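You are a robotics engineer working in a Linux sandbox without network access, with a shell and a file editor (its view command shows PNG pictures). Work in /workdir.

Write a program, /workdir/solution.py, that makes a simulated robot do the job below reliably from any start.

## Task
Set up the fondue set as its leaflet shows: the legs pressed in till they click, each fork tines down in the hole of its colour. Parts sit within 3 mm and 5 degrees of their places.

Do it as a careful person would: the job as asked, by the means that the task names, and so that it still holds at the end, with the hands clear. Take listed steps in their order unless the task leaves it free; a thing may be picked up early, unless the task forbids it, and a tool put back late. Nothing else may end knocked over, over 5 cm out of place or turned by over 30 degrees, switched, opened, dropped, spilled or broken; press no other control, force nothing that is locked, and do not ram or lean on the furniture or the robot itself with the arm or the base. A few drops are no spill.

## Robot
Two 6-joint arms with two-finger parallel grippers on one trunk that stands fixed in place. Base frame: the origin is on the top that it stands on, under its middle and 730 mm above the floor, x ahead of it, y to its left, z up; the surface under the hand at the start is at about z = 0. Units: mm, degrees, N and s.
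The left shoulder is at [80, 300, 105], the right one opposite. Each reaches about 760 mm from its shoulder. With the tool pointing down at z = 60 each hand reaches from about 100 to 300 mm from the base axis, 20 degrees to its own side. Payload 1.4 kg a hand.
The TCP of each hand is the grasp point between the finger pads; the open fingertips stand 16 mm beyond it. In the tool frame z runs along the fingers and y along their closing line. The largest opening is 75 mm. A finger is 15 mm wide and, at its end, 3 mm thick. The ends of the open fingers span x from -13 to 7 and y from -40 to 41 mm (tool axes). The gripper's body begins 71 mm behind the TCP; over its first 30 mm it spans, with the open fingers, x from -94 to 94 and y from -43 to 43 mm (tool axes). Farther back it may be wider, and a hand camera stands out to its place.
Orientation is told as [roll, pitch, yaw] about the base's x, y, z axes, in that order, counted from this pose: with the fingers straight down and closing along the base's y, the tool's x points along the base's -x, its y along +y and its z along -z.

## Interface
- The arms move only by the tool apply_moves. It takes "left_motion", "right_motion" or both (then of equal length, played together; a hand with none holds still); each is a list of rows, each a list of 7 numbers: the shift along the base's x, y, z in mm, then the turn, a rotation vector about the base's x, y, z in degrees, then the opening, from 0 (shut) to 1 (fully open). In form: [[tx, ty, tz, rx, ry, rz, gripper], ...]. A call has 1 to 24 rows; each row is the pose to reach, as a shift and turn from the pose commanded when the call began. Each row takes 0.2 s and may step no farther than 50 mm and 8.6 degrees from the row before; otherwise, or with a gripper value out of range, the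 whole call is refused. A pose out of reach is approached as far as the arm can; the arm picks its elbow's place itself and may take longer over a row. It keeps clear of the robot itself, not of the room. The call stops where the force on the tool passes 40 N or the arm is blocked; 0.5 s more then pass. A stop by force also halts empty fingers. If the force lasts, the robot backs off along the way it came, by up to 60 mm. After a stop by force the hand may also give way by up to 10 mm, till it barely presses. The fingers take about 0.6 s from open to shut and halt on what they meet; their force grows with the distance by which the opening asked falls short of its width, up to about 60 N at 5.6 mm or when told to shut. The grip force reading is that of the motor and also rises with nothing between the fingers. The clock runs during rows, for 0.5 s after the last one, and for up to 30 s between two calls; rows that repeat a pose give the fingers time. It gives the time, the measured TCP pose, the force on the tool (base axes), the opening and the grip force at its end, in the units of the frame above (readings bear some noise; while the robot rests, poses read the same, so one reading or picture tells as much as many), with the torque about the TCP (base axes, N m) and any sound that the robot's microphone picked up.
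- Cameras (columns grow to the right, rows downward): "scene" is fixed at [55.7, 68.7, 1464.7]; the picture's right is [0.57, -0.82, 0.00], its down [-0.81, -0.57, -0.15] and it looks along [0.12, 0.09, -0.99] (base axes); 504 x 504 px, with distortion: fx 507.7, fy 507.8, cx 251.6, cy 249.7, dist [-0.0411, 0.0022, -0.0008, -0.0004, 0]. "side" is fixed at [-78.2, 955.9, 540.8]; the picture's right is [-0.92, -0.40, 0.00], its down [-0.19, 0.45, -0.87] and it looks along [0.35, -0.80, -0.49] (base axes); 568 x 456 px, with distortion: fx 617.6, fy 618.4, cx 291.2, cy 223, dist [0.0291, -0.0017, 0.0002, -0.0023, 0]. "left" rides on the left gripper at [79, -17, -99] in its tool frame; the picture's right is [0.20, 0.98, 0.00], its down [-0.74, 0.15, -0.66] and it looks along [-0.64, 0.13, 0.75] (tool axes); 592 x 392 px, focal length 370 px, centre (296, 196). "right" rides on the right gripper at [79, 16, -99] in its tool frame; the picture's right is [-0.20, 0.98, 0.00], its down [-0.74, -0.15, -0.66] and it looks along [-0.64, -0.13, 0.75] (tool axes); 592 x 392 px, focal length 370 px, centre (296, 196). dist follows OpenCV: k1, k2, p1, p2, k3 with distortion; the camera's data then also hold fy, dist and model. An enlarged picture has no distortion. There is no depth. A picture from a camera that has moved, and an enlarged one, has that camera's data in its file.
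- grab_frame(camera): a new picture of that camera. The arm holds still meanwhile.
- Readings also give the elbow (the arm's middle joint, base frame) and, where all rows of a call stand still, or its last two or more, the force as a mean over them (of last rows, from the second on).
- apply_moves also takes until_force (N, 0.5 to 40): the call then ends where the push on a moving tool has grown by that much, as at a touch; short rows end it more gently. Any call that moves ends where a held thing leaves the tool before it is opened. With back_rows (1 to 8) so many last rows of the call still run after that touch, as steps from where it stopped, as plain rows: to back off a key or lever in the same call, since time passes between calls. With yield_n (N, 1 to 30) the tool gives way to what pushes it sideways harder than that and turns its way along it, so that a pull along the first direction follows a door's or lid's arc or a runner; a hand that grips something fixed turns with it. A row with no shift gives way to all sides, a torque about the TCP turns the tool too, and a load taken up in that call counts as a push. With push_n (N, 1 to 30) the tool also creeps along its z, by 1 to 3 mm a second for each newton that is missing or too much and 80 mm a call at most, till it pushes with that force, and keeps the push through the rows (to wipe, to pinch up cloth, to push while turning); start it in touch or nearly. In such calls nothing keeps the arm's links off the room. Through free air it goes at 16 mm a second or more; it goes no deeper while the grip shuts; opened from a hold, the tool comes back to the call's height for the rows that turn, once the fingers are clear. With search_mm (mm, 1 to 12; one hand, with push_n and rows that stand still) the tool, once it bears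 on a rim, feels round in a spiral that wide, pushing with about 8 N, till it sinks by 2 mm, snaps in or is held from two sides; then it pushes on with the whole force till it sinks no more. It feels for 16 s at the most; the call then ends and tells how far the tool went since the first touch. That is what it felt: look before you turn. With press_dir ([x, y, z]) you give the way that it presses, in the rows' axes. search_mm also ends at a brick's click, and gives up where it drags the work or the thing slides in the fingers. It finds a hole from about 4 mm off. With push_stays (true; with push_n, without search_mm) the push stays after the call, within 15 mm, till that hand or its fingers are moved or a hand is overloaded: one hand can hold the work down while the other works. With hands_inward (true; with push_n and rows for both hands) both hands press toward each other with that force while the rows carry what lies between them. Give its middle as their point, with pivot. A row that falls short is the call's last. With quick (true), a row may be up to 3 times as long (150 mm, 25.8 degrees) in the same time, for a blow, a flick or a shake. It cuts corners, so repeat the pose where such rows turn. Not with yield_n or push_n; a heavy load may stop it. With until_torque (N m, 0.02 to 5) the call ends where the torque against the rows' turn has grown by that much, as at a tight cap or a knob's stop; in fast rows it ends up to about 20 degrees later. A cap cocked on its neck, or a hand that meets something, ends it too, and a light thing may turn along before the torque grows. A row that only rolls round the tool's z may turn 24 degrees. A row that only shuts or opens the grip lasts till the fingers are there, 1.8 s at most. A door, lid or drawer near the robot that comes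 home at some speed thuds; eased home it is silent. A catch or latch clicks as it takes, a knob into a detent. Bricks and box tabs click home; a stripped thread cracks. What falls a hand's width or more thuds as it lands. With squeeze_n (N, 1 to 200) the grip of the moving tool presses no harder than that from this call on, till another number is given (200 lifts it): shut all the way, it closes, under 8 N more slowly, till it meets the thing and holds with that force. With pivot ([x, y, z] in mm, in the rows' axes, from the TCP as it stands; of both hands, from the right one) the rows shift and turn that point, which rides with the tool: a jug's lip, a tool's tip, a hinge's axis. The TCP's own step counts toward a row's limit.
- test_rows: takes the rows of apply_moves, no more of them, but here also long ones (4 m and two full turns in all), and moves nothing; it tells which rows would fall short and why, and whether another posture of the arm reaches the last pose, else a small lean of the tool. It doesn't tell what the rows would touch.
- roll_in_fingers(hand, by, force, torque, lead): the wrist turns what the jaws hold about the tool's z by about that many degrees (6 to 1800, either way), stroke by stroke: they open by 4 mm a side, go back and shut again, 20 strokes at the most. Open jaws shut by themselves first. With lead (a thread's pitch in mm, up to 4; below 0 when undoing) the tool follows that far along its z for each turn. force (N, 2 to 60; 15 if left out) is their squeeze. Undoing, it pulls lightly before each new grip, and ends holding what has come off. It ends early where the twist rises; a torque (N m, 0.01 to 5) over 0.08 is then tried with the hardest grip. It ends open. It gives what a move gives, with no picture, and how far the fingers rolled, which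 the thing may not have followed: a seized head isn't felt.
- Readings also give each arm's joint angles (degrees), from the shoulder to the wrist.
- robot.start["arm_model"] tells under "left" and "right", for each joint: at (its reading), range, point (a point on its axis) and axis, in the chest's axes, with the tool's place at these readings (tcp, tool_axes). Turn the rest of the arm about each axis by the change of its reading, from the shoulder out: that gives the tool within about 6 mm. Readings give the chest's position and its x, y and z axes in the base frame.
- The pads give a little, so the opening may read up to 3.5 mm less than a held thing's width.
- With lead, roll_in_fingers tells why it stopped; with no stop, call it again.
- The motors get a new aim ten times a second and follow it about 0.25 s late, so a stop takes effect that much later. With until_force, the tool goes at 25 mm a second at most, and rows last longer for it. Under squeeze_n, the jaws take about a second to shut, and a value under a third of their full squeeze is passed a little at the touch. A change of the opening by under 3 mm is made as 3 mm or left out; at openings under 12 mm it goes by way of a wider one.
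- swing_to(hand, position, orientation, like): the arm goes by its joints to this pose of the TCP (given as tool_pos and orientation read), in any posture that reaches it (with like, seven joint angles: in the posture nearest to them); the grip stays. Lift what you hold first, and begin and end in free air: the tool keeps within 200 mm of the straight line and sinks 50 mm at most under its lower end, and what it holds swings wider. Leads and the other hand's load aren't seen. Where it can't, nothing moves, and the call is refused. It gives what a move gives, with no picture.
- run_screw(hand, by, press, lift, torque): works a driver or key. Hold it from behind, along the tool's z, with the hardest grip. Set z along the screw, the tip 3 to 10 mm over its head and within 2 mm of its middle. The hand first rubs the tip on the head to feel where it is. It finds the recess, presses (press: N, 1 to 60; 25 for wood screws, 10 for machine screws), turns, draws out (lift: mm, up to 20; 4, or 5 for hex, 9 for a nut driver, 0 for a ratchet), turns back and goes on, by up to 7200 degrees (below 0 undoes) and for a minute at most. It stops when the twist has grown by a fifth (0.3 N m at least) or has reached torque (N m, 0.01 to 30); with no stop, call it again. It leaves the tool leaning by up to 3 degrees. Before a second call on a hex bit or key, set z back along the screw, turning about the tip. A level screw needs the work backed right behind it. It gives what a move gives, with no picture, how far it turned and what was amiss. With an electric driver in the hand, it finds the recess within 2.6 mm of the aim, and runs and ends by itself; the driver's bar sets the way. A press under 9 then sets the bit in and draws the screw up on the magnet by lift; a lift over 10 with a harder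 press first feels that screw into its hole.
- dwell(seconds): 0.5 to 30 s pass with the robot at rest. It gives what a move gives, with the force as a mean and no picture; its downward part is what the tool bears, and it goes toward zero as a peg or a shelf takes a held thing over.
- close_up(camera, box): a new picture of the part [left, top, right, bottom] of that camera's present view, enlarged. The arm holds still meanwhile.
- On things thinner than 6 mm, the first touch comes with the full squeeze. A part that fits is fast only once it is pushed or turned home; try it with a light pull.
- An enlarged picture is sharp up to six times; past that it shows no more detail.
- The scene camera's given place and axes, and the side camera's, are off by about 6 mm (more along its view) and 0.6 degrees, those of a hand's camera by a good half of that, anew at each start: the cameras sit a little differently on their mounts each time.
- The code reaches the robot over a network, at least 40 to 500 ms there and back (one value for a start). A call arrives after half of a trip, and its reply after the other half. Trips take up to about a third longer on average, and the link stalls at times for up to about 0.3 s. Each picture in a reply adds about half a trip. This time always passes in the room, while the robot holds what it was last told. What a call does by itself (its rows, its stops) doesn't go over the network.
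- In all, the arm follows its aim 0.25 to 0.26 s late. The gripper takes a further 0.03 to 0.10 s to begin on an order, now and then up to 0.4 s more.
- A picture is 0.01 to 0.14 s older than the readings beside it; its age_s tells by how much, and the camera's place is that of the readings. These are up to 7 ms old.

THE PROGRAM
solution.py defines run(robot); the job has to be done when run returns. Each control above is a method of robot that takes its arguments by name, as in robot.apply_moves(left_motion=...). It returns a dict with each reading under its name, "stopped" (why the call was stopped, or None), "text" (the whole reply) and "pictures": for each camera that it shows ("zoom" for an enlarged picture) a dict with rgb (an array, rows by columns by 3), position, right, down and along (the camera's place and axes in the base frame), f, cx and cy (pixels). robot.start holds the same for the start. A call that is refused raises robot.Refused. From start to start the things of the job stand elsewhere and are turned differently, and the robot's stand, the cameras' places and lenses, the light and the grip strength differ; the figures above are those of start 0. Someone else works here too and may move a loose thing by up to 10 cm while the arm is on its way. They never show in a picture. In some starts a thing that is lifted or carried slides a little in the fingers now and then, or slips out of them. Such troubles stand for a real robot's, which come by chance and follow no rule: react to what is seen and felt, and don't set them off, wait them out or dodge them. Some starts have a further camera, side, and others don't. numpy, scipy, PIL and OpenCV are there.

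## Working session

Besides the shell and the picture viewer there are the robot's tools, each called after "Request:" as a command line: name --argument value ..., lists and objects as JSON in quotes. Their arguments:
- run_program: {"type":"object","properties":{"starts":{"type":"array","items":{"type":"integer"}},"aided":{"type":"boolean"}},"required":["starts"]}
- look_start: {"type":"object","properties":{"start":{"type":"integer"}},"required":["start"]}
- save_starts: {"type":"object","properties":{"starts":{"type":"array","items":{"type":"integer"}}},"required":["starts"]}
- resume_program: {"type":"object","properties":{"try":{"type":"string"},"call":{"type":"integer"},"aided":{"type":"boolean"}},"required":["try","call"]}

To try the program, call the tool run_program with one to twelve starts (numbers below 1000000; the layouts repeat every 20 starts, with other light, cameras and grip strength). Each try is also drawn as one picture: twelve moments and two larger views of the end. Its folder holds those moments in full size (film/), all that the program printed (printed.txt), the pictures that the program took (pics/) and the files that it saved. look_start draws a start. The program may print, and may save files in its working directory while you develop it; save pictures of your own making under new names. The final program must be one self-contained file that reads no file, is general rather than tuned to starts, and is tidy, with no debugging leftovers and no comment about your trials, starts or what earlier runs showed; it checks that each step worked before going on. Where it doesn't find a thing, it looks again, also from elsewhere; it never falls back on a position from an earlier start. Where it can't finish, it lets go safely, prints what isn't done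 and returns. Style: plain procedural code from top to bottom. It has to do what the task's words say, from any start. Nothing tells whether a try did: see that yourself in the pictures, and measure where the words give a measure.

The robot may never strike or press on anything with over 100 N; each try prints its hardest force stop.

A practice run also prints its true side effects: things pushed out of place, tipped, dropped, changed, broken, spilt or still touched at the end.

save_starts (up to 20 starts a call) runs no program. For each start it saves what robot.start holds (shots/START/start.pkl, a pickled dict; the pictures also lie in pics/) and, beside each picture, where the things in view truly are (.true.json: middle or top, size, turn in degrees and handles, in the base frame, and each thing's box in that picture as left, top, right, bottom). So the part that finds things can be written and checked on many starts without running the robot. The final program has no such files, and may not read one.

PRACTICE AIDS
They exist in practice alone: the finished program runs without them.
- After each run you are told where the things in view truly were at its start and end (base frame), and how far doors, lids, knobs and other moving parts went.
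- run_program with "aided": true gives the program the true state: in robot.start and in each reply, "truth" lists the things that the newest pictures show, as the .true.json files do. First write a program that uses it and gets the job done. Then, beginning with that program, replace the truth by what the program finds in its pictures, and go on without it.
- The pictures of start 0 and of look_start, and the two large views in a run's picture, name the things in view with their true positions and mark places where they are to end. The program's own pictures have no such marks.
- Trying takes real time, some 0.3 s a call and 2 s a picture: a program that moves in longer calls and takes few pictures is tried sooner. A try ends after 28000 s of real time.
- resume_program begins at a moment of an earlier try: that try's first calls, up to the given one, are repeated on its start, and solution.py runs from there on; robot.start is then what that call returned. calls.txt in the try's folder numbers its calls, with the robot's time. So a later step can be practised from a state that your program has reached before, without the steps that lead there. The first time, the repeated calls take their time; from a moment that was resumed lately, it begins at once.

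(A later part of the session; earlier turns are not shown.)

```bash
cd /workdir && wc -l src/*.py e2.py && cat src/a_core.py
```

```text
  268 src/a_core.py
  223 src/b_vision.py
  124 src/c_parts.py
  174 src/d_plan.py
  155 src/e_look.py
   41 src/f_find.py
  134 src/g_steps.py
   51 src/h_job.py
   41 src/z_dev.py
   43 e2.py
 1254 total
from functools import partial

import cv2
import numpy as np
from scipy.ndimage import map_coordinates
from scipy.optimize import least_squares
from scipy.spatial.transform import Rotation

# ------------------------------------------------------------------ geometry

DOWN = np.diag([-1.0, 1.0, -1.0, 1.0])
UP = np.array([0.0, 0.0, 1.0])


class Failed(Exception):
    """A step did not work; the message says why."""


def frame(place=(0, 0, 0), turn=(0, 0, 0)):
    """Pose(s) from a place and a rotation vector in degrees."""
    place, turn = np.broadcast_arrays(np.asarray(place, float), np.asarray(turn, float))
    pose = np.tile(np.eye(4), place.shape[:-1] + (1, 1))
    pose[..., :3, :3] = Rotation.from_rotvec(turn.reshape(-1, 3) * np.pi / 180).as_matrix().reshape(turn.shape + (3,))
    pose[..., :3, 3] = place
    return pose


def about(axis, degrees):
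    """Rotation(s) about the x, y or z axis."""
    return frame(turn=np.multiply.outer(degrees, np.eye(3)['xyz'.index(axis)]))


def tilt(yaw, pitch=0, roll=0):
    """The tool pointing down, leant forward by `pitch` and turned by `yaw`."""
    return about('z', yaw) @ about('y', -np.asarray(pitch)) @ about('x', roll) @ DOWN


def nudge(six):
    return frame(six[..., :3], six[..., 3:])


def six_of(pose):
    turn = Rotation.from_matrix(pose[..., :3, :3]).as_rotvec(degrees=True)
    return np.concatenate([pose[..., :3, 3], turn], -1)


def inverse(pose):
    return np.linalg.inv(pose)


def carry(pose, points):
    """Points moved by a pose, or by each of several poses."""
    return np.asarray(points, float) @ np.swapaxes(pose[..., :3, :3], -1, -2) + pose[..., None, :3, 3]


def raised(pose, height):
    return frame([0, 0, height]) @ pose


def length(vectors):
    return np.linalg.norm(vectors, axis=-1)


def unit(vectors):
    return vectors / (length(vectors)[..., None] + 1e-12)


def heading(vector):
    return np.degrees(np.arctan2(vector[1], vector[0]))


def angle(a, b):
    return np.degrees(np.arccos(np.clip((unit(a) * unit(b)).sum(-1), -1, 1)))


def swung(pose, axis, direction):
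    """The pose turned the shortest way, about its origin, till one of its axes has that direction."""
    turn = unit(np.cross(pose[:3, axis], direction)) * angle(pose[:3, axis], direction)
    return frame(pose[:3, 3], turn) @ frame(-pose[:3, 3]) @ pose


def circle(radius, z=0.0, count=16):
    a = np.linspace(0, 2 * np.pi, count, endpoint=False)
    return np.stack([radius * np.cos(a), radius * np.sin(a), np.full(count, float(z))], 1)


def grid(*axes):
    return np.stack(np.meshgrid(*axes, indexing='ij'), -1).reshape(-1, len(axes)).astype(float)


# ------------------------------------------------------------------ the arm's model

JOINTS = [0, 1, 3, 4, 5, 6]
# What is calibrated, with its expected size: joint zeros, the arm's mount, the camera's mount.
FIT_SPREAD = np.array([2, 1, 1, 4, 4, 4, 12, 12, 8, 0.6, 0.6, 0.01, 3, 3, 5, 0.3, 0.3, 0.3])


def read_tool(reply, hand):
    turn = Rotation.from_euler('xyz', reply[hand + '_orientation'], degrees=True).as_rotvec(degrees=True)
    return frame(reply[hand + '_tool_pos'], turn) @ DOWN


def read_camera(picture):
    axes = np.array([picture['right'], picture['down'], picture['along']]).T
    return frame(picture['position'], Rotation.from_matrix(axes).as_rotvec(degrees=True))


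def describe_arm(robot, hand):
    """Link lengths, limits and present state of one arm."""
    model = robot.start['arm_model'][hand]
    chest = np.array(robot.start['chest position'])
    points, axes = np.array(model['point'])[JOINTS] + chest, np.array(model['axis'])[JOINTS]
    angles = np.array(model['at'])[JOINTS]
    wrist = points[5] + axes[5] * (axes[5] @ (points[4] - points[5]))
    forearm = points[3] - points[2]
    tool = read_tool(robot.start, hand)
    camera = inverse(tool) @ read_camera(robot.start['pictures'][hand])
    camera[:3, 3] = [79, 16.4 * np.sign(camera[1, 3]), -100.3]
    return {
        'robot': robot, 'hand': hand, 'sign': np.sign(axes[0, 2]),
        'foot': np.array([*points[0, :2], 0]), 'shoulder': (length((points[1] - points[0])[:2]), points[1, 2]),
        'links': (length(points[2] - points[1]), length(forearm), length(wrist - points[3])),
        'crank': angle(forearm, UP) - angles[1] - angles[2],
        'wrist': np.array(model['tool_axes']) @ (wrist - chest - model['tcp']),
        'limits': np.array(model['range'])[JOINTS],
        'camera': camera, 'fit': np.zeros(len(FIT_SPREAD)), 'sights': [],
        'command': tool, 'reading': tool, 'reply': robot.start, 'opening': 75.0, 'holds': None, 'held': None,
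        'clicked': False}


def link_points(arm, q):
    """Shoulder, elbow and the two wrist joints for joint angles q."""
    azimuth = np.radians(arm['sign'] * q[..., 0])
    slopes = np.radians([q[..., 1], q[..., 1] + q[..., 2] + arm['crank'], q[..., 1:4].sum(-1)])
    radius, z = (np.full(azimuth.shape, v) for v in arm['shoulder'])
    points = []
    for link, slope in zip((0, *arm['links']), (0, *slopes)):
        radius, z = radius + link * np.sin(slope), z + link * np.cos(slope)
        points.append(arm['foot'] + np.stack([radius * np.cos(azimuth), radius * np.sin(azimuth), z], -1))
    return np.stack(points, -2)


def forward(arm, q):
    sign = arm['sign']
    return (frame(link_points(arm, q)[..., 3, :]) @ about('z', sign * q[..., 0]) @ about('y', q[..., 1:4].sum(-1) - 180)
            @ about('x', sign * (90 - q[..., 4])) @ about('z', -sign * q[..., 5]) @ DOWN @ frame(-arm['wrist']))


def backward(arm, tool):
    """Joint angles for tool pose(s); the elbow's angle is far out of range where it can't reach."""
    upper, fore, short = arm['links']
    wrist = carry(tool, [arm['wrist']])[..., 0, :] - arm['foot']
    azimuth = np.degrees(np.arctan2(wrist[..., 1], wrist[..., 0]))
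    rest = (about('z', -azimuth) @ tool @ DOWN)[..., :3, :3]
    pitch = np.arctan2(rest[..., 0, 2], rest[..., 2, 2])
    swing = np.degrees(np.arcsin(np.clip(rest[..., 1, 2], -1, 1)))
    roll = np.degrees(np.arctan2(rest[..., 1, 0], rest[..., 1, 1]))
    out = length(wrist[..., :2]) + short * np.sin(pitch) - arm['shoulder'][0]
    high = wrist[..., 2] + short * np.cos(pitch) - arm['shoulder'][1]
    cosine = (out ** 2 + high ** 2 - upper ** 2 - fore ** 2) / (2 * upper * fore)
    bend = np.arccos(np.clip(cosine, -1, 1))
    lean = np.degrees(np.arctan2(out, high) - np.arctan2(fore * np.sin(bend), upper + fore * np.cos(bend)))
    elbow = np.where(cosine > 0.985, -90.0, np.degrees(bend) - arm['crank'])
    sign = arm['sign']
    return np.stack([sign * azimuth, lean, elbow, np.degrees(pitch) + 180 - lean - elbow,
                     90 + sign * swing, -sign * roll], -1)


def mount(arm, fit):
    return frame(arm['foot']) @ nudge(fit[6:12]) @ frame(-arm['foot'])


def true_tool(arm, q, fit=None):
    """Where the tool truly is when the motors read q."""
    fit = arm['fit'] if fit is None else fit
    return mount(arm, fit) @ forward(arm, q + fit[:6])


def hand_camera(arm, fit=None):
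    """The hand camera's true pose in the tool's frame."""
    return arm['camera'] @ nudge((arm['fit'] if fit is None else fit)[12:])


def motor_angles(arm, tool):
    return backward(arm, inverse(mount(arm, arm['fit'])) @ tool) - arm['fit'][:6]


def joint_room(arm, q):
    """Degrees left to the nearest joint limit."""
    return np.minimum(q - arm['limits'][:, 0], arm['limits'][:, 1] - q).min(-1)


def angles_now(arm):
    return backward(arm, arm['reading'])


def tool_now(arm):
    return true_tool(arm, angles_now(arm))


def width_now(arm):
    return arm['reply'][arm['hand'] + '_width']


def tool_aim(arm):
    return true_tool(arm, backward(arm, arm['command']))


# ------------------------------------------------------------------ moving

def play(arm, angles):
    """Send the arm through these motor angles, one a row."""
    hand, poses = arm['hand'], forward(arm, np.array(angles))
    for first in range(0, len(poses), 24):
        part = poses[first:first + 24]
        turns = six_of(part @ inverse(arm['command']))[:, 3:]
        rows = np.c_[part[:, :3, 3] - arm['command'][:3, 3], turns, np.full(len(part), arm['opening'] / 75)]
        reply = arm['robot'].apply_moves(**{hand + '_motion': rows.tolist()})
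        arm.update(reply=reply, reading=read_tool(reply, hand), command=part[-1])
        note('play', hand, len(part), reply['clock'], 'at', tool_now(arm)[:3, 3], 'lag', arm['reading'][:3, 3] - part[-1][:3, 3], 'F', reply[hand + '_contact_force'], 'w', reply[hand + '_width'], reply[hand + '_grasp_force'], extra(reply))  # dbg
        arm['clicked'] |= any(word in str(reply.get('heard')) for word in ('snap', 'click'))
        stopped = reply['stopped'] or 'out of reach' in reply['text']
        if stopped:
            arm['command'] = arm['reading']
        if arm['holds'] and arm['opening'] == 0 and width_now(arm) < PARTS[arm['holds']]['width'] * 0.4:
            name, arm['holds'] = arm['holds'], None
            raise Failed(f'the {name} slipped out of the fingers')
        if stopped:
            raise Failed('the arm was stopped on its way')


def paced(arm, dense, speed):
    """Rows along a dense list of motor angles: about `speed` mm a row at most, easing in and out."""
    poses = forward(arm, dense)
    steps = six_of(inverse(poses[:-1]) @ poses[1:])
    joint_steps = np.abs(np.diff(dense, axis=0)).max(1)
    cost = np.max([length(steps[:, :3]) / speed, length(steps[:, 3:]) / 6.5, joint_steps / 9], 0)
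    cost = np.r_[0, np.cumsum(cost + 1e-9)]
    count = int(cost[-1] * 1.15) + 2
    rate = np.minimum(np.minimum(np.arange(1, count + 1), np.arange(count, 0, -1)) / 2, 1)
    marks = np.cumsum(rate) / rate.sum() * cost[-1]
    return np.stack([np.interp(marks, cost, joint) for joint in dense.T], 1)


def straight(start, end, count=24):
    """Poses along a straight line."""
    share = np.linspace(0, 1, count)[:, None]
    return start @ nudge(share * six_of(inverse(start) @ end))


def glide(arm, tool, speed):
    """Move the tool along a straight line."""
    dense = motor_angles(arm, straight(tool_aim(arm), tool))
    if joint_room(arm, dense[1:]).min() < min(0.3, joint_room(arm, dense[0]) - 0.1):
        raise Failed('a straight move is out of reach')
    play(arm, paced(arm, dense, speed))


def rebase(arm):
    """In free air: count most of the gap between command and reading as lasting, so that the next move makes up for it."""
    gap = six_of(inverse(arm['command']) @ arm['reading'])
    arm['command'] = arm['command'] @ nudge(gap * (1 - 0.4 / max(length(gap[:3]), 1)))


def set_opening(arm, opening):
    arm['opening'] = float(opening)
    play(arm, [backward(arm, arm['command'])] * 2)
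    return width_now(arm)
```

```bash
cd /workdir && cat src/b_vision.py src/c_parts.py
```

```text
# ------------------------------------------------------------------ pictures

def make_view(picture, pose, fingers=()):
    """A picture with its camera's true pose; `fingers` are convex sets of points that hide a part of it."""
    view = {'rgb': cv2.GaussianBlur(picture['rgb'].astype(np.float32), (0, 0), 0.7), 'pose': pose, 'slopes': {},
            'f': np.array([picture['f'], picture.get('fy', picture['f'])]), 'solids': [],
            'centre': np.array([picture['cx'], picture['cy']]), 'dist': picture.get('dist'),
            'clear': np.zeros(picture['rgb'].shape[:2], np.uint8)}
    view['clear'][3:-3, 3:-3] = 1
    for points in fingers:
        local = carry(inverse(pose), points)
        pixels = np.clip(to_pixels(view, local[local[:, 2] > 5]), -20000, 20000)
        cv2.fillConvexPoly(view['clear'], cv2.convexHull(pixels.astype(np.int32)), 0)
    return view


def to_pixels(view, local):
    flat = local[..., :2] / np.maximum(local[..., 2:], 1)
    if view['dist'] is not None:
        k1, k2, p1, p2, k3 = view['dist']
        x, y, r2 = flat[..., 0], flat[..., 1], np.minimum((flat ** 2).sum(-1), 2)
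        flat = flat * (1 + k1 * r2 + k2 * r2 ** 2 + k3 * r2 ** 3)[..., None] + np.stack(
            [2 * p1 * x * y + p2 * (r2 + 2 * x * x), p1 * (r2 + 2 * y * y) + 2 * p2 * x * y], -1)
    return view['centre'] + view['f'] * flat


def project(view, points, pose=np.eye(4)):
    return to_pixels(view, carry(inverse(view['pose']) @ pose, points))


def pick_pixels(image, pixels):
    x = np.clip(np.rint(pixels[..., 0]), 0, image.shape[1] - 1).astype(int)
    y = np.clip(np.rint(pixels[..., 1]), 0, image.shape[0] - 1).astype(int)
    return image[y, x]


def pixels_per_mm(view, place):
    return view['f'][0] / max(length(place - view['pose'][:3, 3]), 1)


# An outline is a table with a row for each edge point: place, tangent, outward direction, and the
# colour by which its inside exceeds its outside (ANY: just some change of colour).
ANY, LIGHT, DARK = np.zeros(3), np.ones(3) / 3 ** 0.5, -np.ones(3) / 3 ** 0.5
BLUE, GREEN, YELLOW, RED = unit(np.array([[-1, -0.2, 0.7], [-1, 0.3, -0.3], [0.4, 0.3, -1], [0.3, -1, -0.7]]))


def round_edge(radius, z, tint, count=40, at=(0, 0), inward=False):
    out = circle(1, 0, count)
    return np.c_[out * radius + [*at, z], np.cross(UP, out), -out if inward else out, np.tile(tint, (count, 1))]


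def straight_edge(a, b, out, tint, count=12):
    a, b = np.array(a, float), np.array(b, float)
    return np.c_[np.linspace(a, b, count), np.tile([*unit(b - a), *out, *tint], (count, 1))]


def half(edge, eye, near):
    """The part of a round edge that faces the eye, or that faces away."""
    facing = (edge[:, 6:9] * unit((eye - edge[:, :3]) * [1, 1, 0])).sum(1)
    return edge[facing > 0.1] if near else edge[facing < -0.1]


def can_edge(radius, low, high, eye, tint, counts=(40, 4), ends=(-1, 1)):
    """The silhouette of a cylinder round the z axis: its two sides and the arcs of its ends."""
    if length(eye[:2]) < radius * 1.5:
        return round_edge(radius, high if eye[2] > high else low, tint, counts[0])
    spread = np.degrees(np.arccos(radius / length(eye[:2])))
    rows = [straight_edge(out * radius + UP * (low + 2.5), out * radius + UP * (high - 2.5), out, tint, counts[1])
            for out in about('z', heading(eye) + np.array([spread, -spread]))[:, :3, 0]]
    for end in ends:
        z = high if end > 0 else low
        rows.append(half(round_edge(radius, z, tint, counts[0]), eye, (eye[2] - z) * end < 0))
        rows[-1][:, 8] = end
    return np.vstack(rows)


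def in_sight(solids, eyes, points, slack=-0.8):
    """Whether nothing solid lies between the points and the eyes."""
    rays = eyes - points
    steps = np.minimum(np.cumsum(np.linspace(1.5, 6, 70)), length(rays)[..., None] - 25)
    return gaps_to(solids, points[..., None, :] + unit(rays)[..., None, :] * steps[..., None], 10.0).min(-1) > slack


def visible_edges(view, thing, pose):
    eye = view['pose'][:3, 3]
    edges = thing['shape'](carry(inverse(pose), [eye])[0])
    return edges[in_sight(view['solids'] + put_at(pose, thing['solids']), eye, carry(pose, edges[:, :3]))]


def drawn(view, edges, poses):
    """An outline's pixels, tangents and outward normals in a view."""
    pixels = project(view, edges[:, :3], poses)
    along, out = (project(view, edges[:, :3] + 0.1 * edges[:, k:k + 3], poses) - pixels for k in (3, 6))
    along = unit(along)
    normals = along[..., ::-1] * [1, -1]
    return pixels, along, normals * np.where((normals * out).sum(-1) < 0, -1, 1)[..., None]


def best_match(view, edges, poses, step):
    """How well an outline matches the picture's edges (0 to 1) at each of some poses about `step` mm apart."""
    blur = max(round(1.2 * step * pixels_per_mm(view, poses[:, :3, 3].mean(0))) / 2, 0.5)
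    if blur not in view['slopes']:
        soft = cv2.GaussianBlur(np.log(view['rgb'] + 25), (0, 0), blur)
        slopes = -np.stack(np.gradient(soft, axis=(1, 0)), -1) * (blur + 0.7)
        view['slopes'][blur] = slopes / (np.sqrt((slopes ** 2).sum((2, 3), keepdims=True)) + 0.035)
    plain, scores = length(edges[:, 9:]) == 0, []
    for part in np.array_split(poses, len(poses) // 1000 + 1):
        pixels, along, normals = drawn(view, edges, part)
        slopes = pick_pixels(view['slopes'][blur], pixels)
        across, lengthwise = (slopes[..., 0] * v[..., :1] + slopes[..., 1] * v[..., 1:] for v in (normals, along))
        fits = np.where(plain, length(across), (across * edges[:, 9:]).sum(-1) * 1.2) - length(lengthwise)
        seen = pick_pixels(view['clear'], pixels)
        scores.append(((np.maximum(fits, -0.2) * seen).sum(1), seen.sum(1)))
    sums, counts = np.concatenate(scores, 1)
    return sums / np.maximum(counts, max(0.8 * np.percentile(counts, 75), 20))


def search_pose(views, thing, guess, spread, axes):
    """The best matching pose within `spread` (mm and degrees in `axes`) of a guess, found from coarse to fine."""
    random, spread, rest = np.random.default_rng(0), np.array(spread, float), inverse(axes) @ guess
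    step = max(spread[:3].max() / 5, 1.2)
    sixes = random.uniform(-1, 1, (2500, 6)) * spread
    sixes[0], pose = 0, guess
    for share in (0.3, 0.18, 0.1, 0.05, 0):
        poses = axes @ nudge(sixes) @ rest
        scores = np.mean([best_match(view, visible_edges(view, thing, pose), poses, step) for view in views], 0)
        best, pose = sixes[np.argsort(-scores)[:25]], poses[scores.argmax()]
        sixes = np.clip(np.tile(best, (24, 1)) + random.normal(0, share, (600, 6)) * spread, -spread, spread)
        sixes[:25], step = best, max(step * 0.65, 0.7)
    return pose, scores.max()


def nearest_edges(view, edges, pixels, normals, reach):
    """For each outline point the offset to the best edge along its normal, and whether there is one."""
    steps = np.arange(-reach - 1.5, reach + 1.51, 0.5)
    spots = pixels[:, None] + normals[:, None] * steps[:, None]
    colours = np.stack([map_coordinates(view['rgb'][..., c], [spots[..., 1], spots[..., 0]], order=1, mode='nearest')
                        for c in range(3)], -1)
    change, tints = colours[:, :-2] - colours[:, 2:], edges[:, None, 9:]
    strength = np.where(length(tints) == 0, length(change), (change * tints).sum(-1))
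    before, here, after, steps = strength[:, :-2], strength[:, 1:-1], strength[:, 2:], steps[2:-2]
    peaks = (here >= before) & (here > after) & (here > 4)
    best = np.argmax(peaks * np.sqrt(np.abs(here)) * np.exp(-(steps / reach) ** 2), 1)
    before, here, after, found = (v[np.arange(len(edges)), best] for v in (before, here, after, peaks))
    return steps[best] + 0.25 * np.clip((before - after) / (before - 2 * here + after - 1e-9), -1, 1), found


def fit_outline(views, thing, guess, spread, reach=3.0, axes=None, start=None):
    """Fit a thing's outline to the edges in some views.

    `spread` is how far the pose may be from `guess` (mm and degrees in `axes`, else in its own), `reach`
    how far off the outline may be at `start` (mm). Returns the pose, the share of visible points that
    lie on an edge, and how well the pictures fix each of the six numbers, as an information matrix."""
    spread, axes = np.maximum(np.array(spread, float), 1e-3), guess if axes is None else axes
    rest = inverse(axes) @ guess
    six = np.zeros(6) if start is None else six_of(inverse(axes) @ start @ inverse(rest))
    trials = np.vstack([np.zeros(6), np.eye(6) * 0.02])
    outlines = [visible_edges(view, thing, axes @ nudge(six) @ rest) for view in views]
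    for share in (1, 0.7, 0.5, 0.35, 0.25, 0.18, 0.1):
        rows, gaps, scales, visible, pose = [], [], [], 0, axes @ nudge(six) @ rest
        for view, edges in zip(views, outlines):
            pixels, _, normals = drawn(view, edges, pose)
            seen = pick_pixels(view['clear'], pixels) > 0
            edges, pixels, normals, visible = edges[seen], pixels[seen], normals[seen], visible + seen.sum()
            scale = pixels_per_mm(view, pose[:3, 3])
            span = round(max(reach * share * scale, 1.5) * 2) / 2
            offsets, found = nearest_edges(view, edges, pixels, normals, span)
            moved = project(view, edges[found, :3], axes @ nudge(six + trials) @ rest)
            rows.append(((moved[1:] - moved[0]) * normals[found]).sum(-1).T / 0.02)
            gaps.append(offsets[found])
            scales.append(np.full(found.sum(), max(span / 4, 0.12 * scale)))
        scales = np.concatenate(scales)
        rows, gaps, step = np.vstack(rows) / scales[:, None], np.concatenate(gaps) / scales, np.zeros(6)
        for width in (3, 2, 1.5, 1, 1, 1):
            weights = 0.3 / (1 + ((gaps - rows @ step) / width) ** 2) ** 2
            information = rows.T @ (rows * weights[:, None])
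            step = np.linalg.solve(information + np.diag(spread ** -2), rows.T @ (weights * gaps) - six / spread ** 2)
        six = six + step
    quality = (np.abs(gaps - rows @ step) < 1.7).sum() / max(visible, 25)
    pose = axes @ nudge(six) @ rest
    mark('fit', [(v.get('id'), drawn(v, e, pose)[0], pick_pixels(v['clear'], drawn(v, e, pose)[0]), drawn(v, e, guess)[0], getattr(thing['shape'], '__name__', 'fork_shape'), quality, v['pose'], pose) for v, e in zip(views, outlines)])  # dbg
    return pose, quality, information


def outline_length(view, thing, pose):
    """A measure of how many pixels of a thing's outline lie on edges."""
    edges = visible_edges(view, thing, pose)
    pixels, _, normals = drawn(view, edges, pose)
    offsets, found = nearest_edges(view, edges, pixels, normals, 2)
    stretch = length(project(view, edges[:, :3] + edges[:, 3:6], pose) - pixels)
    return (stretch * found * pick_pixels(view['clear'], pixels) / (1 + offsets ** 2)).sum() + 1


def take_picture(robot, camera, box=None):
    if box is None:
        return robot.grab_frame(camera=camera)['pictures'][camera]
    return robot.close_up(camera=camera, box=[int(v) for v in box])['pictures']['zoom']


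def zoom_box(robot, camera, pose, points):
    """The part of a camera's picture that holds these points, or None if that is nearly all of it."""
    picture = robot.start['pictures'][camera]
    size = np.array(picture['rgb'].shape[1::-1])
    pixels = np.clip(project(make_view(picture, pose), points), 0, size)
    share = max((np.ptp(pixels, axis=0) / size).max(), 1 / 6)
    if share > 0.85:
        return None
    corner = np.clip((pixels.min(0) + pixels.max(0) - share * size) / 2, 0, size * (1 - share))
    return [*corner, *(corner + share * size)]


def hand_view(arm, points=None):
    """A picture from the hand's camera, enlarged round `points` if they are given."""
    robot, hand = arm['robot'], arm['hand']
    box = None if points is None else zoom_box(robot, hand, tool_now(arm) @ hand_camera(arm), points)
    picture = take_picture(robot, hand, box)
    arm['reading'] = read_camera(picture) @ inverse(arm['camera'])
    tool = tool_now(arm)
    view = make_view(picture, tool @ hand_camera(arm), [carry(tool, part) for part in hand_hulls(width_now(arm))])
    view['id'] = DEV['n']  # dbg
    return dict(view, hand=hand, tool=tool, angles=angles_now(arm))


# ------------------------------------------------------------------ the set's parts
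# Each part's frame has its origin in the middle of its foot and z up, as it stands in the finished set.
# The base's frame has its origin on the table, under the middle of the burner's seat.

BOARD_TOP = 10.0
SOCKETS = circle(58, 41.3, 3)
HOLES = {'red': 54, 'yellow': 18, 'green': -18, 'blue': -54}
HOLE_ROW, BLOCK_TOP = -117.0, 80.0
TINTS = {'red': RED, 'yellow': YELLOW, 'green': GREEN, 'blue': BLUE}
FINGERTIP = np.array([1.5, 0, 16])


def solid(low, high, radius=0.0, half=(0, 0), at=(0, 0), hollow=-1e4, lean=0):
    """An upright cylinder, tube or box."""
    return frame([*at, 0], [0, lean, 0]), np.array(half, float), radius, hollow, low, high


def base_shape(eye):
    return np.vstack([round_edge(31.67, 34.4, LIGHT, 50)] + [round_edge(12.63, 41.3, LIGHT, 24, s[:2]) for s in SOCKETS]
                     + [round_edge(12.33, BLOCK_TOP, TINTS[c], 24, (x, HOLE_ROW)) for c, x in HOLES.items()])


def cup_shape(eye):
    return np.vstack([can_edge(26, 1.2, 27.5, eye, ANY), half(round_edge(26, 27.5, LIGHT), eye, True),
                      round_edge(23.5, 27.8, LIGHT, inward=True)])


def tin_shape(eye):
    return np.vstack([can_edge(21.2, 1.4, 29.6, eye, ANY), round_edge(18.4, 30, BLUE)])


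def lid_shape(eye):
    dots = [round_edge(3.4, 16.8, LIGHT, 8, spot[:2]) for spot in circle(20, 0, 8)]
    return np.vstack([can_edge(29.6, 0.8, 15.6, eye, ANY), round_edge(8.05, 28.3, LIGHT, 16), *dots])


def leg_shape(eye):
    return np.vstack([can_edge(7.95, 0, 81, eye, DARK, (20, 20)), can_edge(3.3, 82, 92.7, eye, DARK, (12, 3), [1])])


def ring_shape(eye):
    return np.vstack([round_edge(54.1, 12, ANY, 60), round_edge(43.85, 12, ANY, 60), half(round_edge(54.1, 0, ANY, 40), eye, True)])


def pot_shape(eye):
    rim = round_edge(59.8, 62.3, RED, 80)
    handles = [straight_edge([x * 15, y * 63, 55], [x * 15, y * 75, 55], [x, 0, 0], RED, 5) for x in (-1, 1) for y in (-1, 1)]
    handles += [straight_edge([-11, y * 78.4, 55], [11, y * 78.4, 55], [0, y, 0], RED, 7) for y in (-1, 1)]
    return np.vstack([round_edge(55.1, 62.5, RED, 80, inward=True), half(rim[np.abs(rim[:, 0]) > 20], eye, False), *handles])


def fork_shape(eye, tint):
    """The sides of the shaft, and the sides and ends of the handle, whose edges are rounded by 3 mm."""
    corners, sight = grid([-2, 2], [-3.2, 3.2], [0]), unit(eye * [1, 1, 0])
    across, rows = np.cross(UP, sight), []
    for out in (across, -across):
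        side = corners[np.argmax(corners @ out)] + out * 3
        rows += [straight_edge(side + UP * 118, side + UP * 173, out, tint, 16),
                 straight_edge(out * 2 + UP * 26, out * 2 + UP * 105, out, ANY, 12)]
    for z, out in ((114.7, -UP), (175, UP)):
        ray = unit(eye - UP * z)
        end = UP * z - sight * (corners @ sight).max() * np.sign(ray @ out) + unit(out - ray * (ray @ out)) * 3
        rows.append(straight_edge(end - across * 2.5, end + across * 2.5, out, tint, 5))
    return np.vstack(rows)


def grasps(tip, pitches, yaws=(0,), cost=0.0):
    """Tool poses in a part's frame with the fingertips at `tip`, turned about its axis, each with a cost."""
    return [(about('z', yaw) @ frame(tip) @ tilt(0, pitch) @ frame(-FINGERTIP), cost + abs(pitch - pitches[0]) / 100)
            for yaw in yaws for pitch in pitches]


ROUND, TWO_WAYS = about('z', np.arange(0, 360, 10)), about('z', [0, 180])
LEANS = (5, 10, 15, 20, 25, 30, 0, -5, -10, -15, -20)
# width: across the grip; opening: to get round it; rise: straight up from where it lies; entry: straight down into its place;
# middle: the height on its axis about which it is looked for.
KINDS = {
    'cup': dict(shape=cup_shape, solids=[solid(0, 28, 26, hollow=23.5), solid(0, 3.5, 25)], spins=ROUND, grasps=grasps([0, 0, 11], LEANS),
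                width=52, opening=70, rise=45, entry=8, middle=18, rests=[(0, 18), (90, 26), (180, 10)]),
    'tin': dict(shape=tin_shape, solids=[solid(0, 30, 21.2)], spins=ROUND, grasps=grasps([0, 0, 22], LEANS),
                width=43, opening=60, rise=45, entry=20, middle=20, rests=[(0, 20), (90, 21.5), (180, 10)], let_go=4.5),
    'lid': dict(shape=lid_shape, solids=[solid(0, 16, 29.6), solid(15, 29, 8)], spins=ROUND,
                grasps=grasps([0, 0, 19], LEANS), width=16, opening=34, rise=45, entry=14, middle=15,
                rests=[(0, 15), (180, 12)], yaws=(0, 15, 30)),
    'leg': dict(shape=leg_shape, solids=[solid(0, 81.5, 8), solid(81, 94, 3.3)], spins=ROUND,
                grasps=grasps([0, 0, 58], LEANS), width=16, opening=34, rise=55, entry=14, middle=50,
                rests=[(0, 52), (90, 8)]),
    'ring': dict(shape=ring_shape, solids=[solid(0, 12, 54, hollow=43)], spins=ROUND,
                 grasps=sum((grasps([0, y, 2 + pitch / 12], [pitch], cost=pitch / 150) for y in (-48, 48)
                             for pitch in range(10, 55, 5)), []), width=12, opening=30, rise=45, entry=14, middle=12,
                 rests=[(0, 12)]),
    'pot': dict(shape=pot_shape, spins=TWO_WAYS,
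                solids=[solid(8, 62, 59, hollow=54.5), solid(0, 10, 40), solid(7, 14, 55),
                        *(solid(47, 55, half=(15, 10), at=(0, y)) for y in (-68, 68))],
                grasps=sum((grasps([0, y, 38], (15, 20, 25, 30, 35, 10, 5, 0), (-90, -70, -55, -45, -35, 35, 45, 55, 70, 90))
                            for y in (-56, 56)), []), width=6, opening=26, rise=50, entry=12, middle=60,
                rests=[(0, 60)], yaws=range(0, 180, 10))}
for _colour in HOLES:
    KINDS[_colour + ' fork'] = dict(
        shape=partial(fork_shape, tint=TINTS[_colour]), solids=[solid(0, 112, 1.9), solid(112, 178, 3, half=(1.8, 3))], spins=TWO_WAYS,
        grasps=(grasps([7, 0, 140], (65, 70, 60, 55, 50, 75, 90)) + grasps([-7, 0, 144], (-90, -100, -110, -80), cost=0.2)
                + grasps([0.5, 0, 140], (65, 70, 60, 55, 75), cost=0.1) + grasps([-2, 0, 144], (-90, -100, -110), cost=0.2)),
        width=13, opening=28, rise=45, entry=49, middle=140, rests=[(90, 11)])

# The leaflet's steps in order: the part's kind and its place in the base's frame.
STEPS = {'cup': ('cup', [0, 0, 27.3]), 'tin': ('tin', [0, 0, 31.7]), 'lid': ('lid', [0, 0, 48.7]),
         **{f'leg {k + 1}': ('leg', [*SOCKETS[k, :2], 28]) for k in range(3)},
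         'ring': ('ring', [0, 0, 110]), 'pot': ('pot', [0, 0, 115]),
         **{f'{colour} fork': (f'{colour} fork', [x, HOLE_ROW, 32]) for colour, x in HOLES.items()}}
PARTS = {name: dict(KINDS[kind], kind=kind.split()[-1], goal=frame(place)) for name, (kind, place) in STEPS.items()}

BASE = dict(shape=base_shape, middle=0, yaws=range(0, 360, 5),
            solids=[solid(0, 27, half=(80, 115), at=(4, -25)), solid(0, 34.4, 31.7),
                                      solid(0, BLOCK_TOP, half=(72, 16), at=(0, HOLE_ROW)),
                                      *(solid(0, 41.3, 12.7, at=s[:2]) for s in SOCKETS)])
BOARD_MIDDLE, BOARD_HALF = np.array([-60, -25]), np.array([163, 330])
# Round the base: its work board, the leaflet that leans behind it, room for other things beside and behind them,
# and the unknown beyond the table.
SURROUNDINGS = [solid(-50, BOARD_TOP, half=BOARD_HALF, at=BOARD_MIDDLE),
                solid(-20, 345, half=(40, 235), at=(165, -35), lean=36), solid(0, 190, half=(150, 900), at=(320, 0)),
                solid(0, 115, half=(250, 200), at=(0, 565)), solid(0, 115, half=(250, 200), at=(0, -600)),
                solid(0, 2000, half=(500, 500), at=(440, -1240)), solid(0, 2000, half=(500, 2000), at=(830, 0))]
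```

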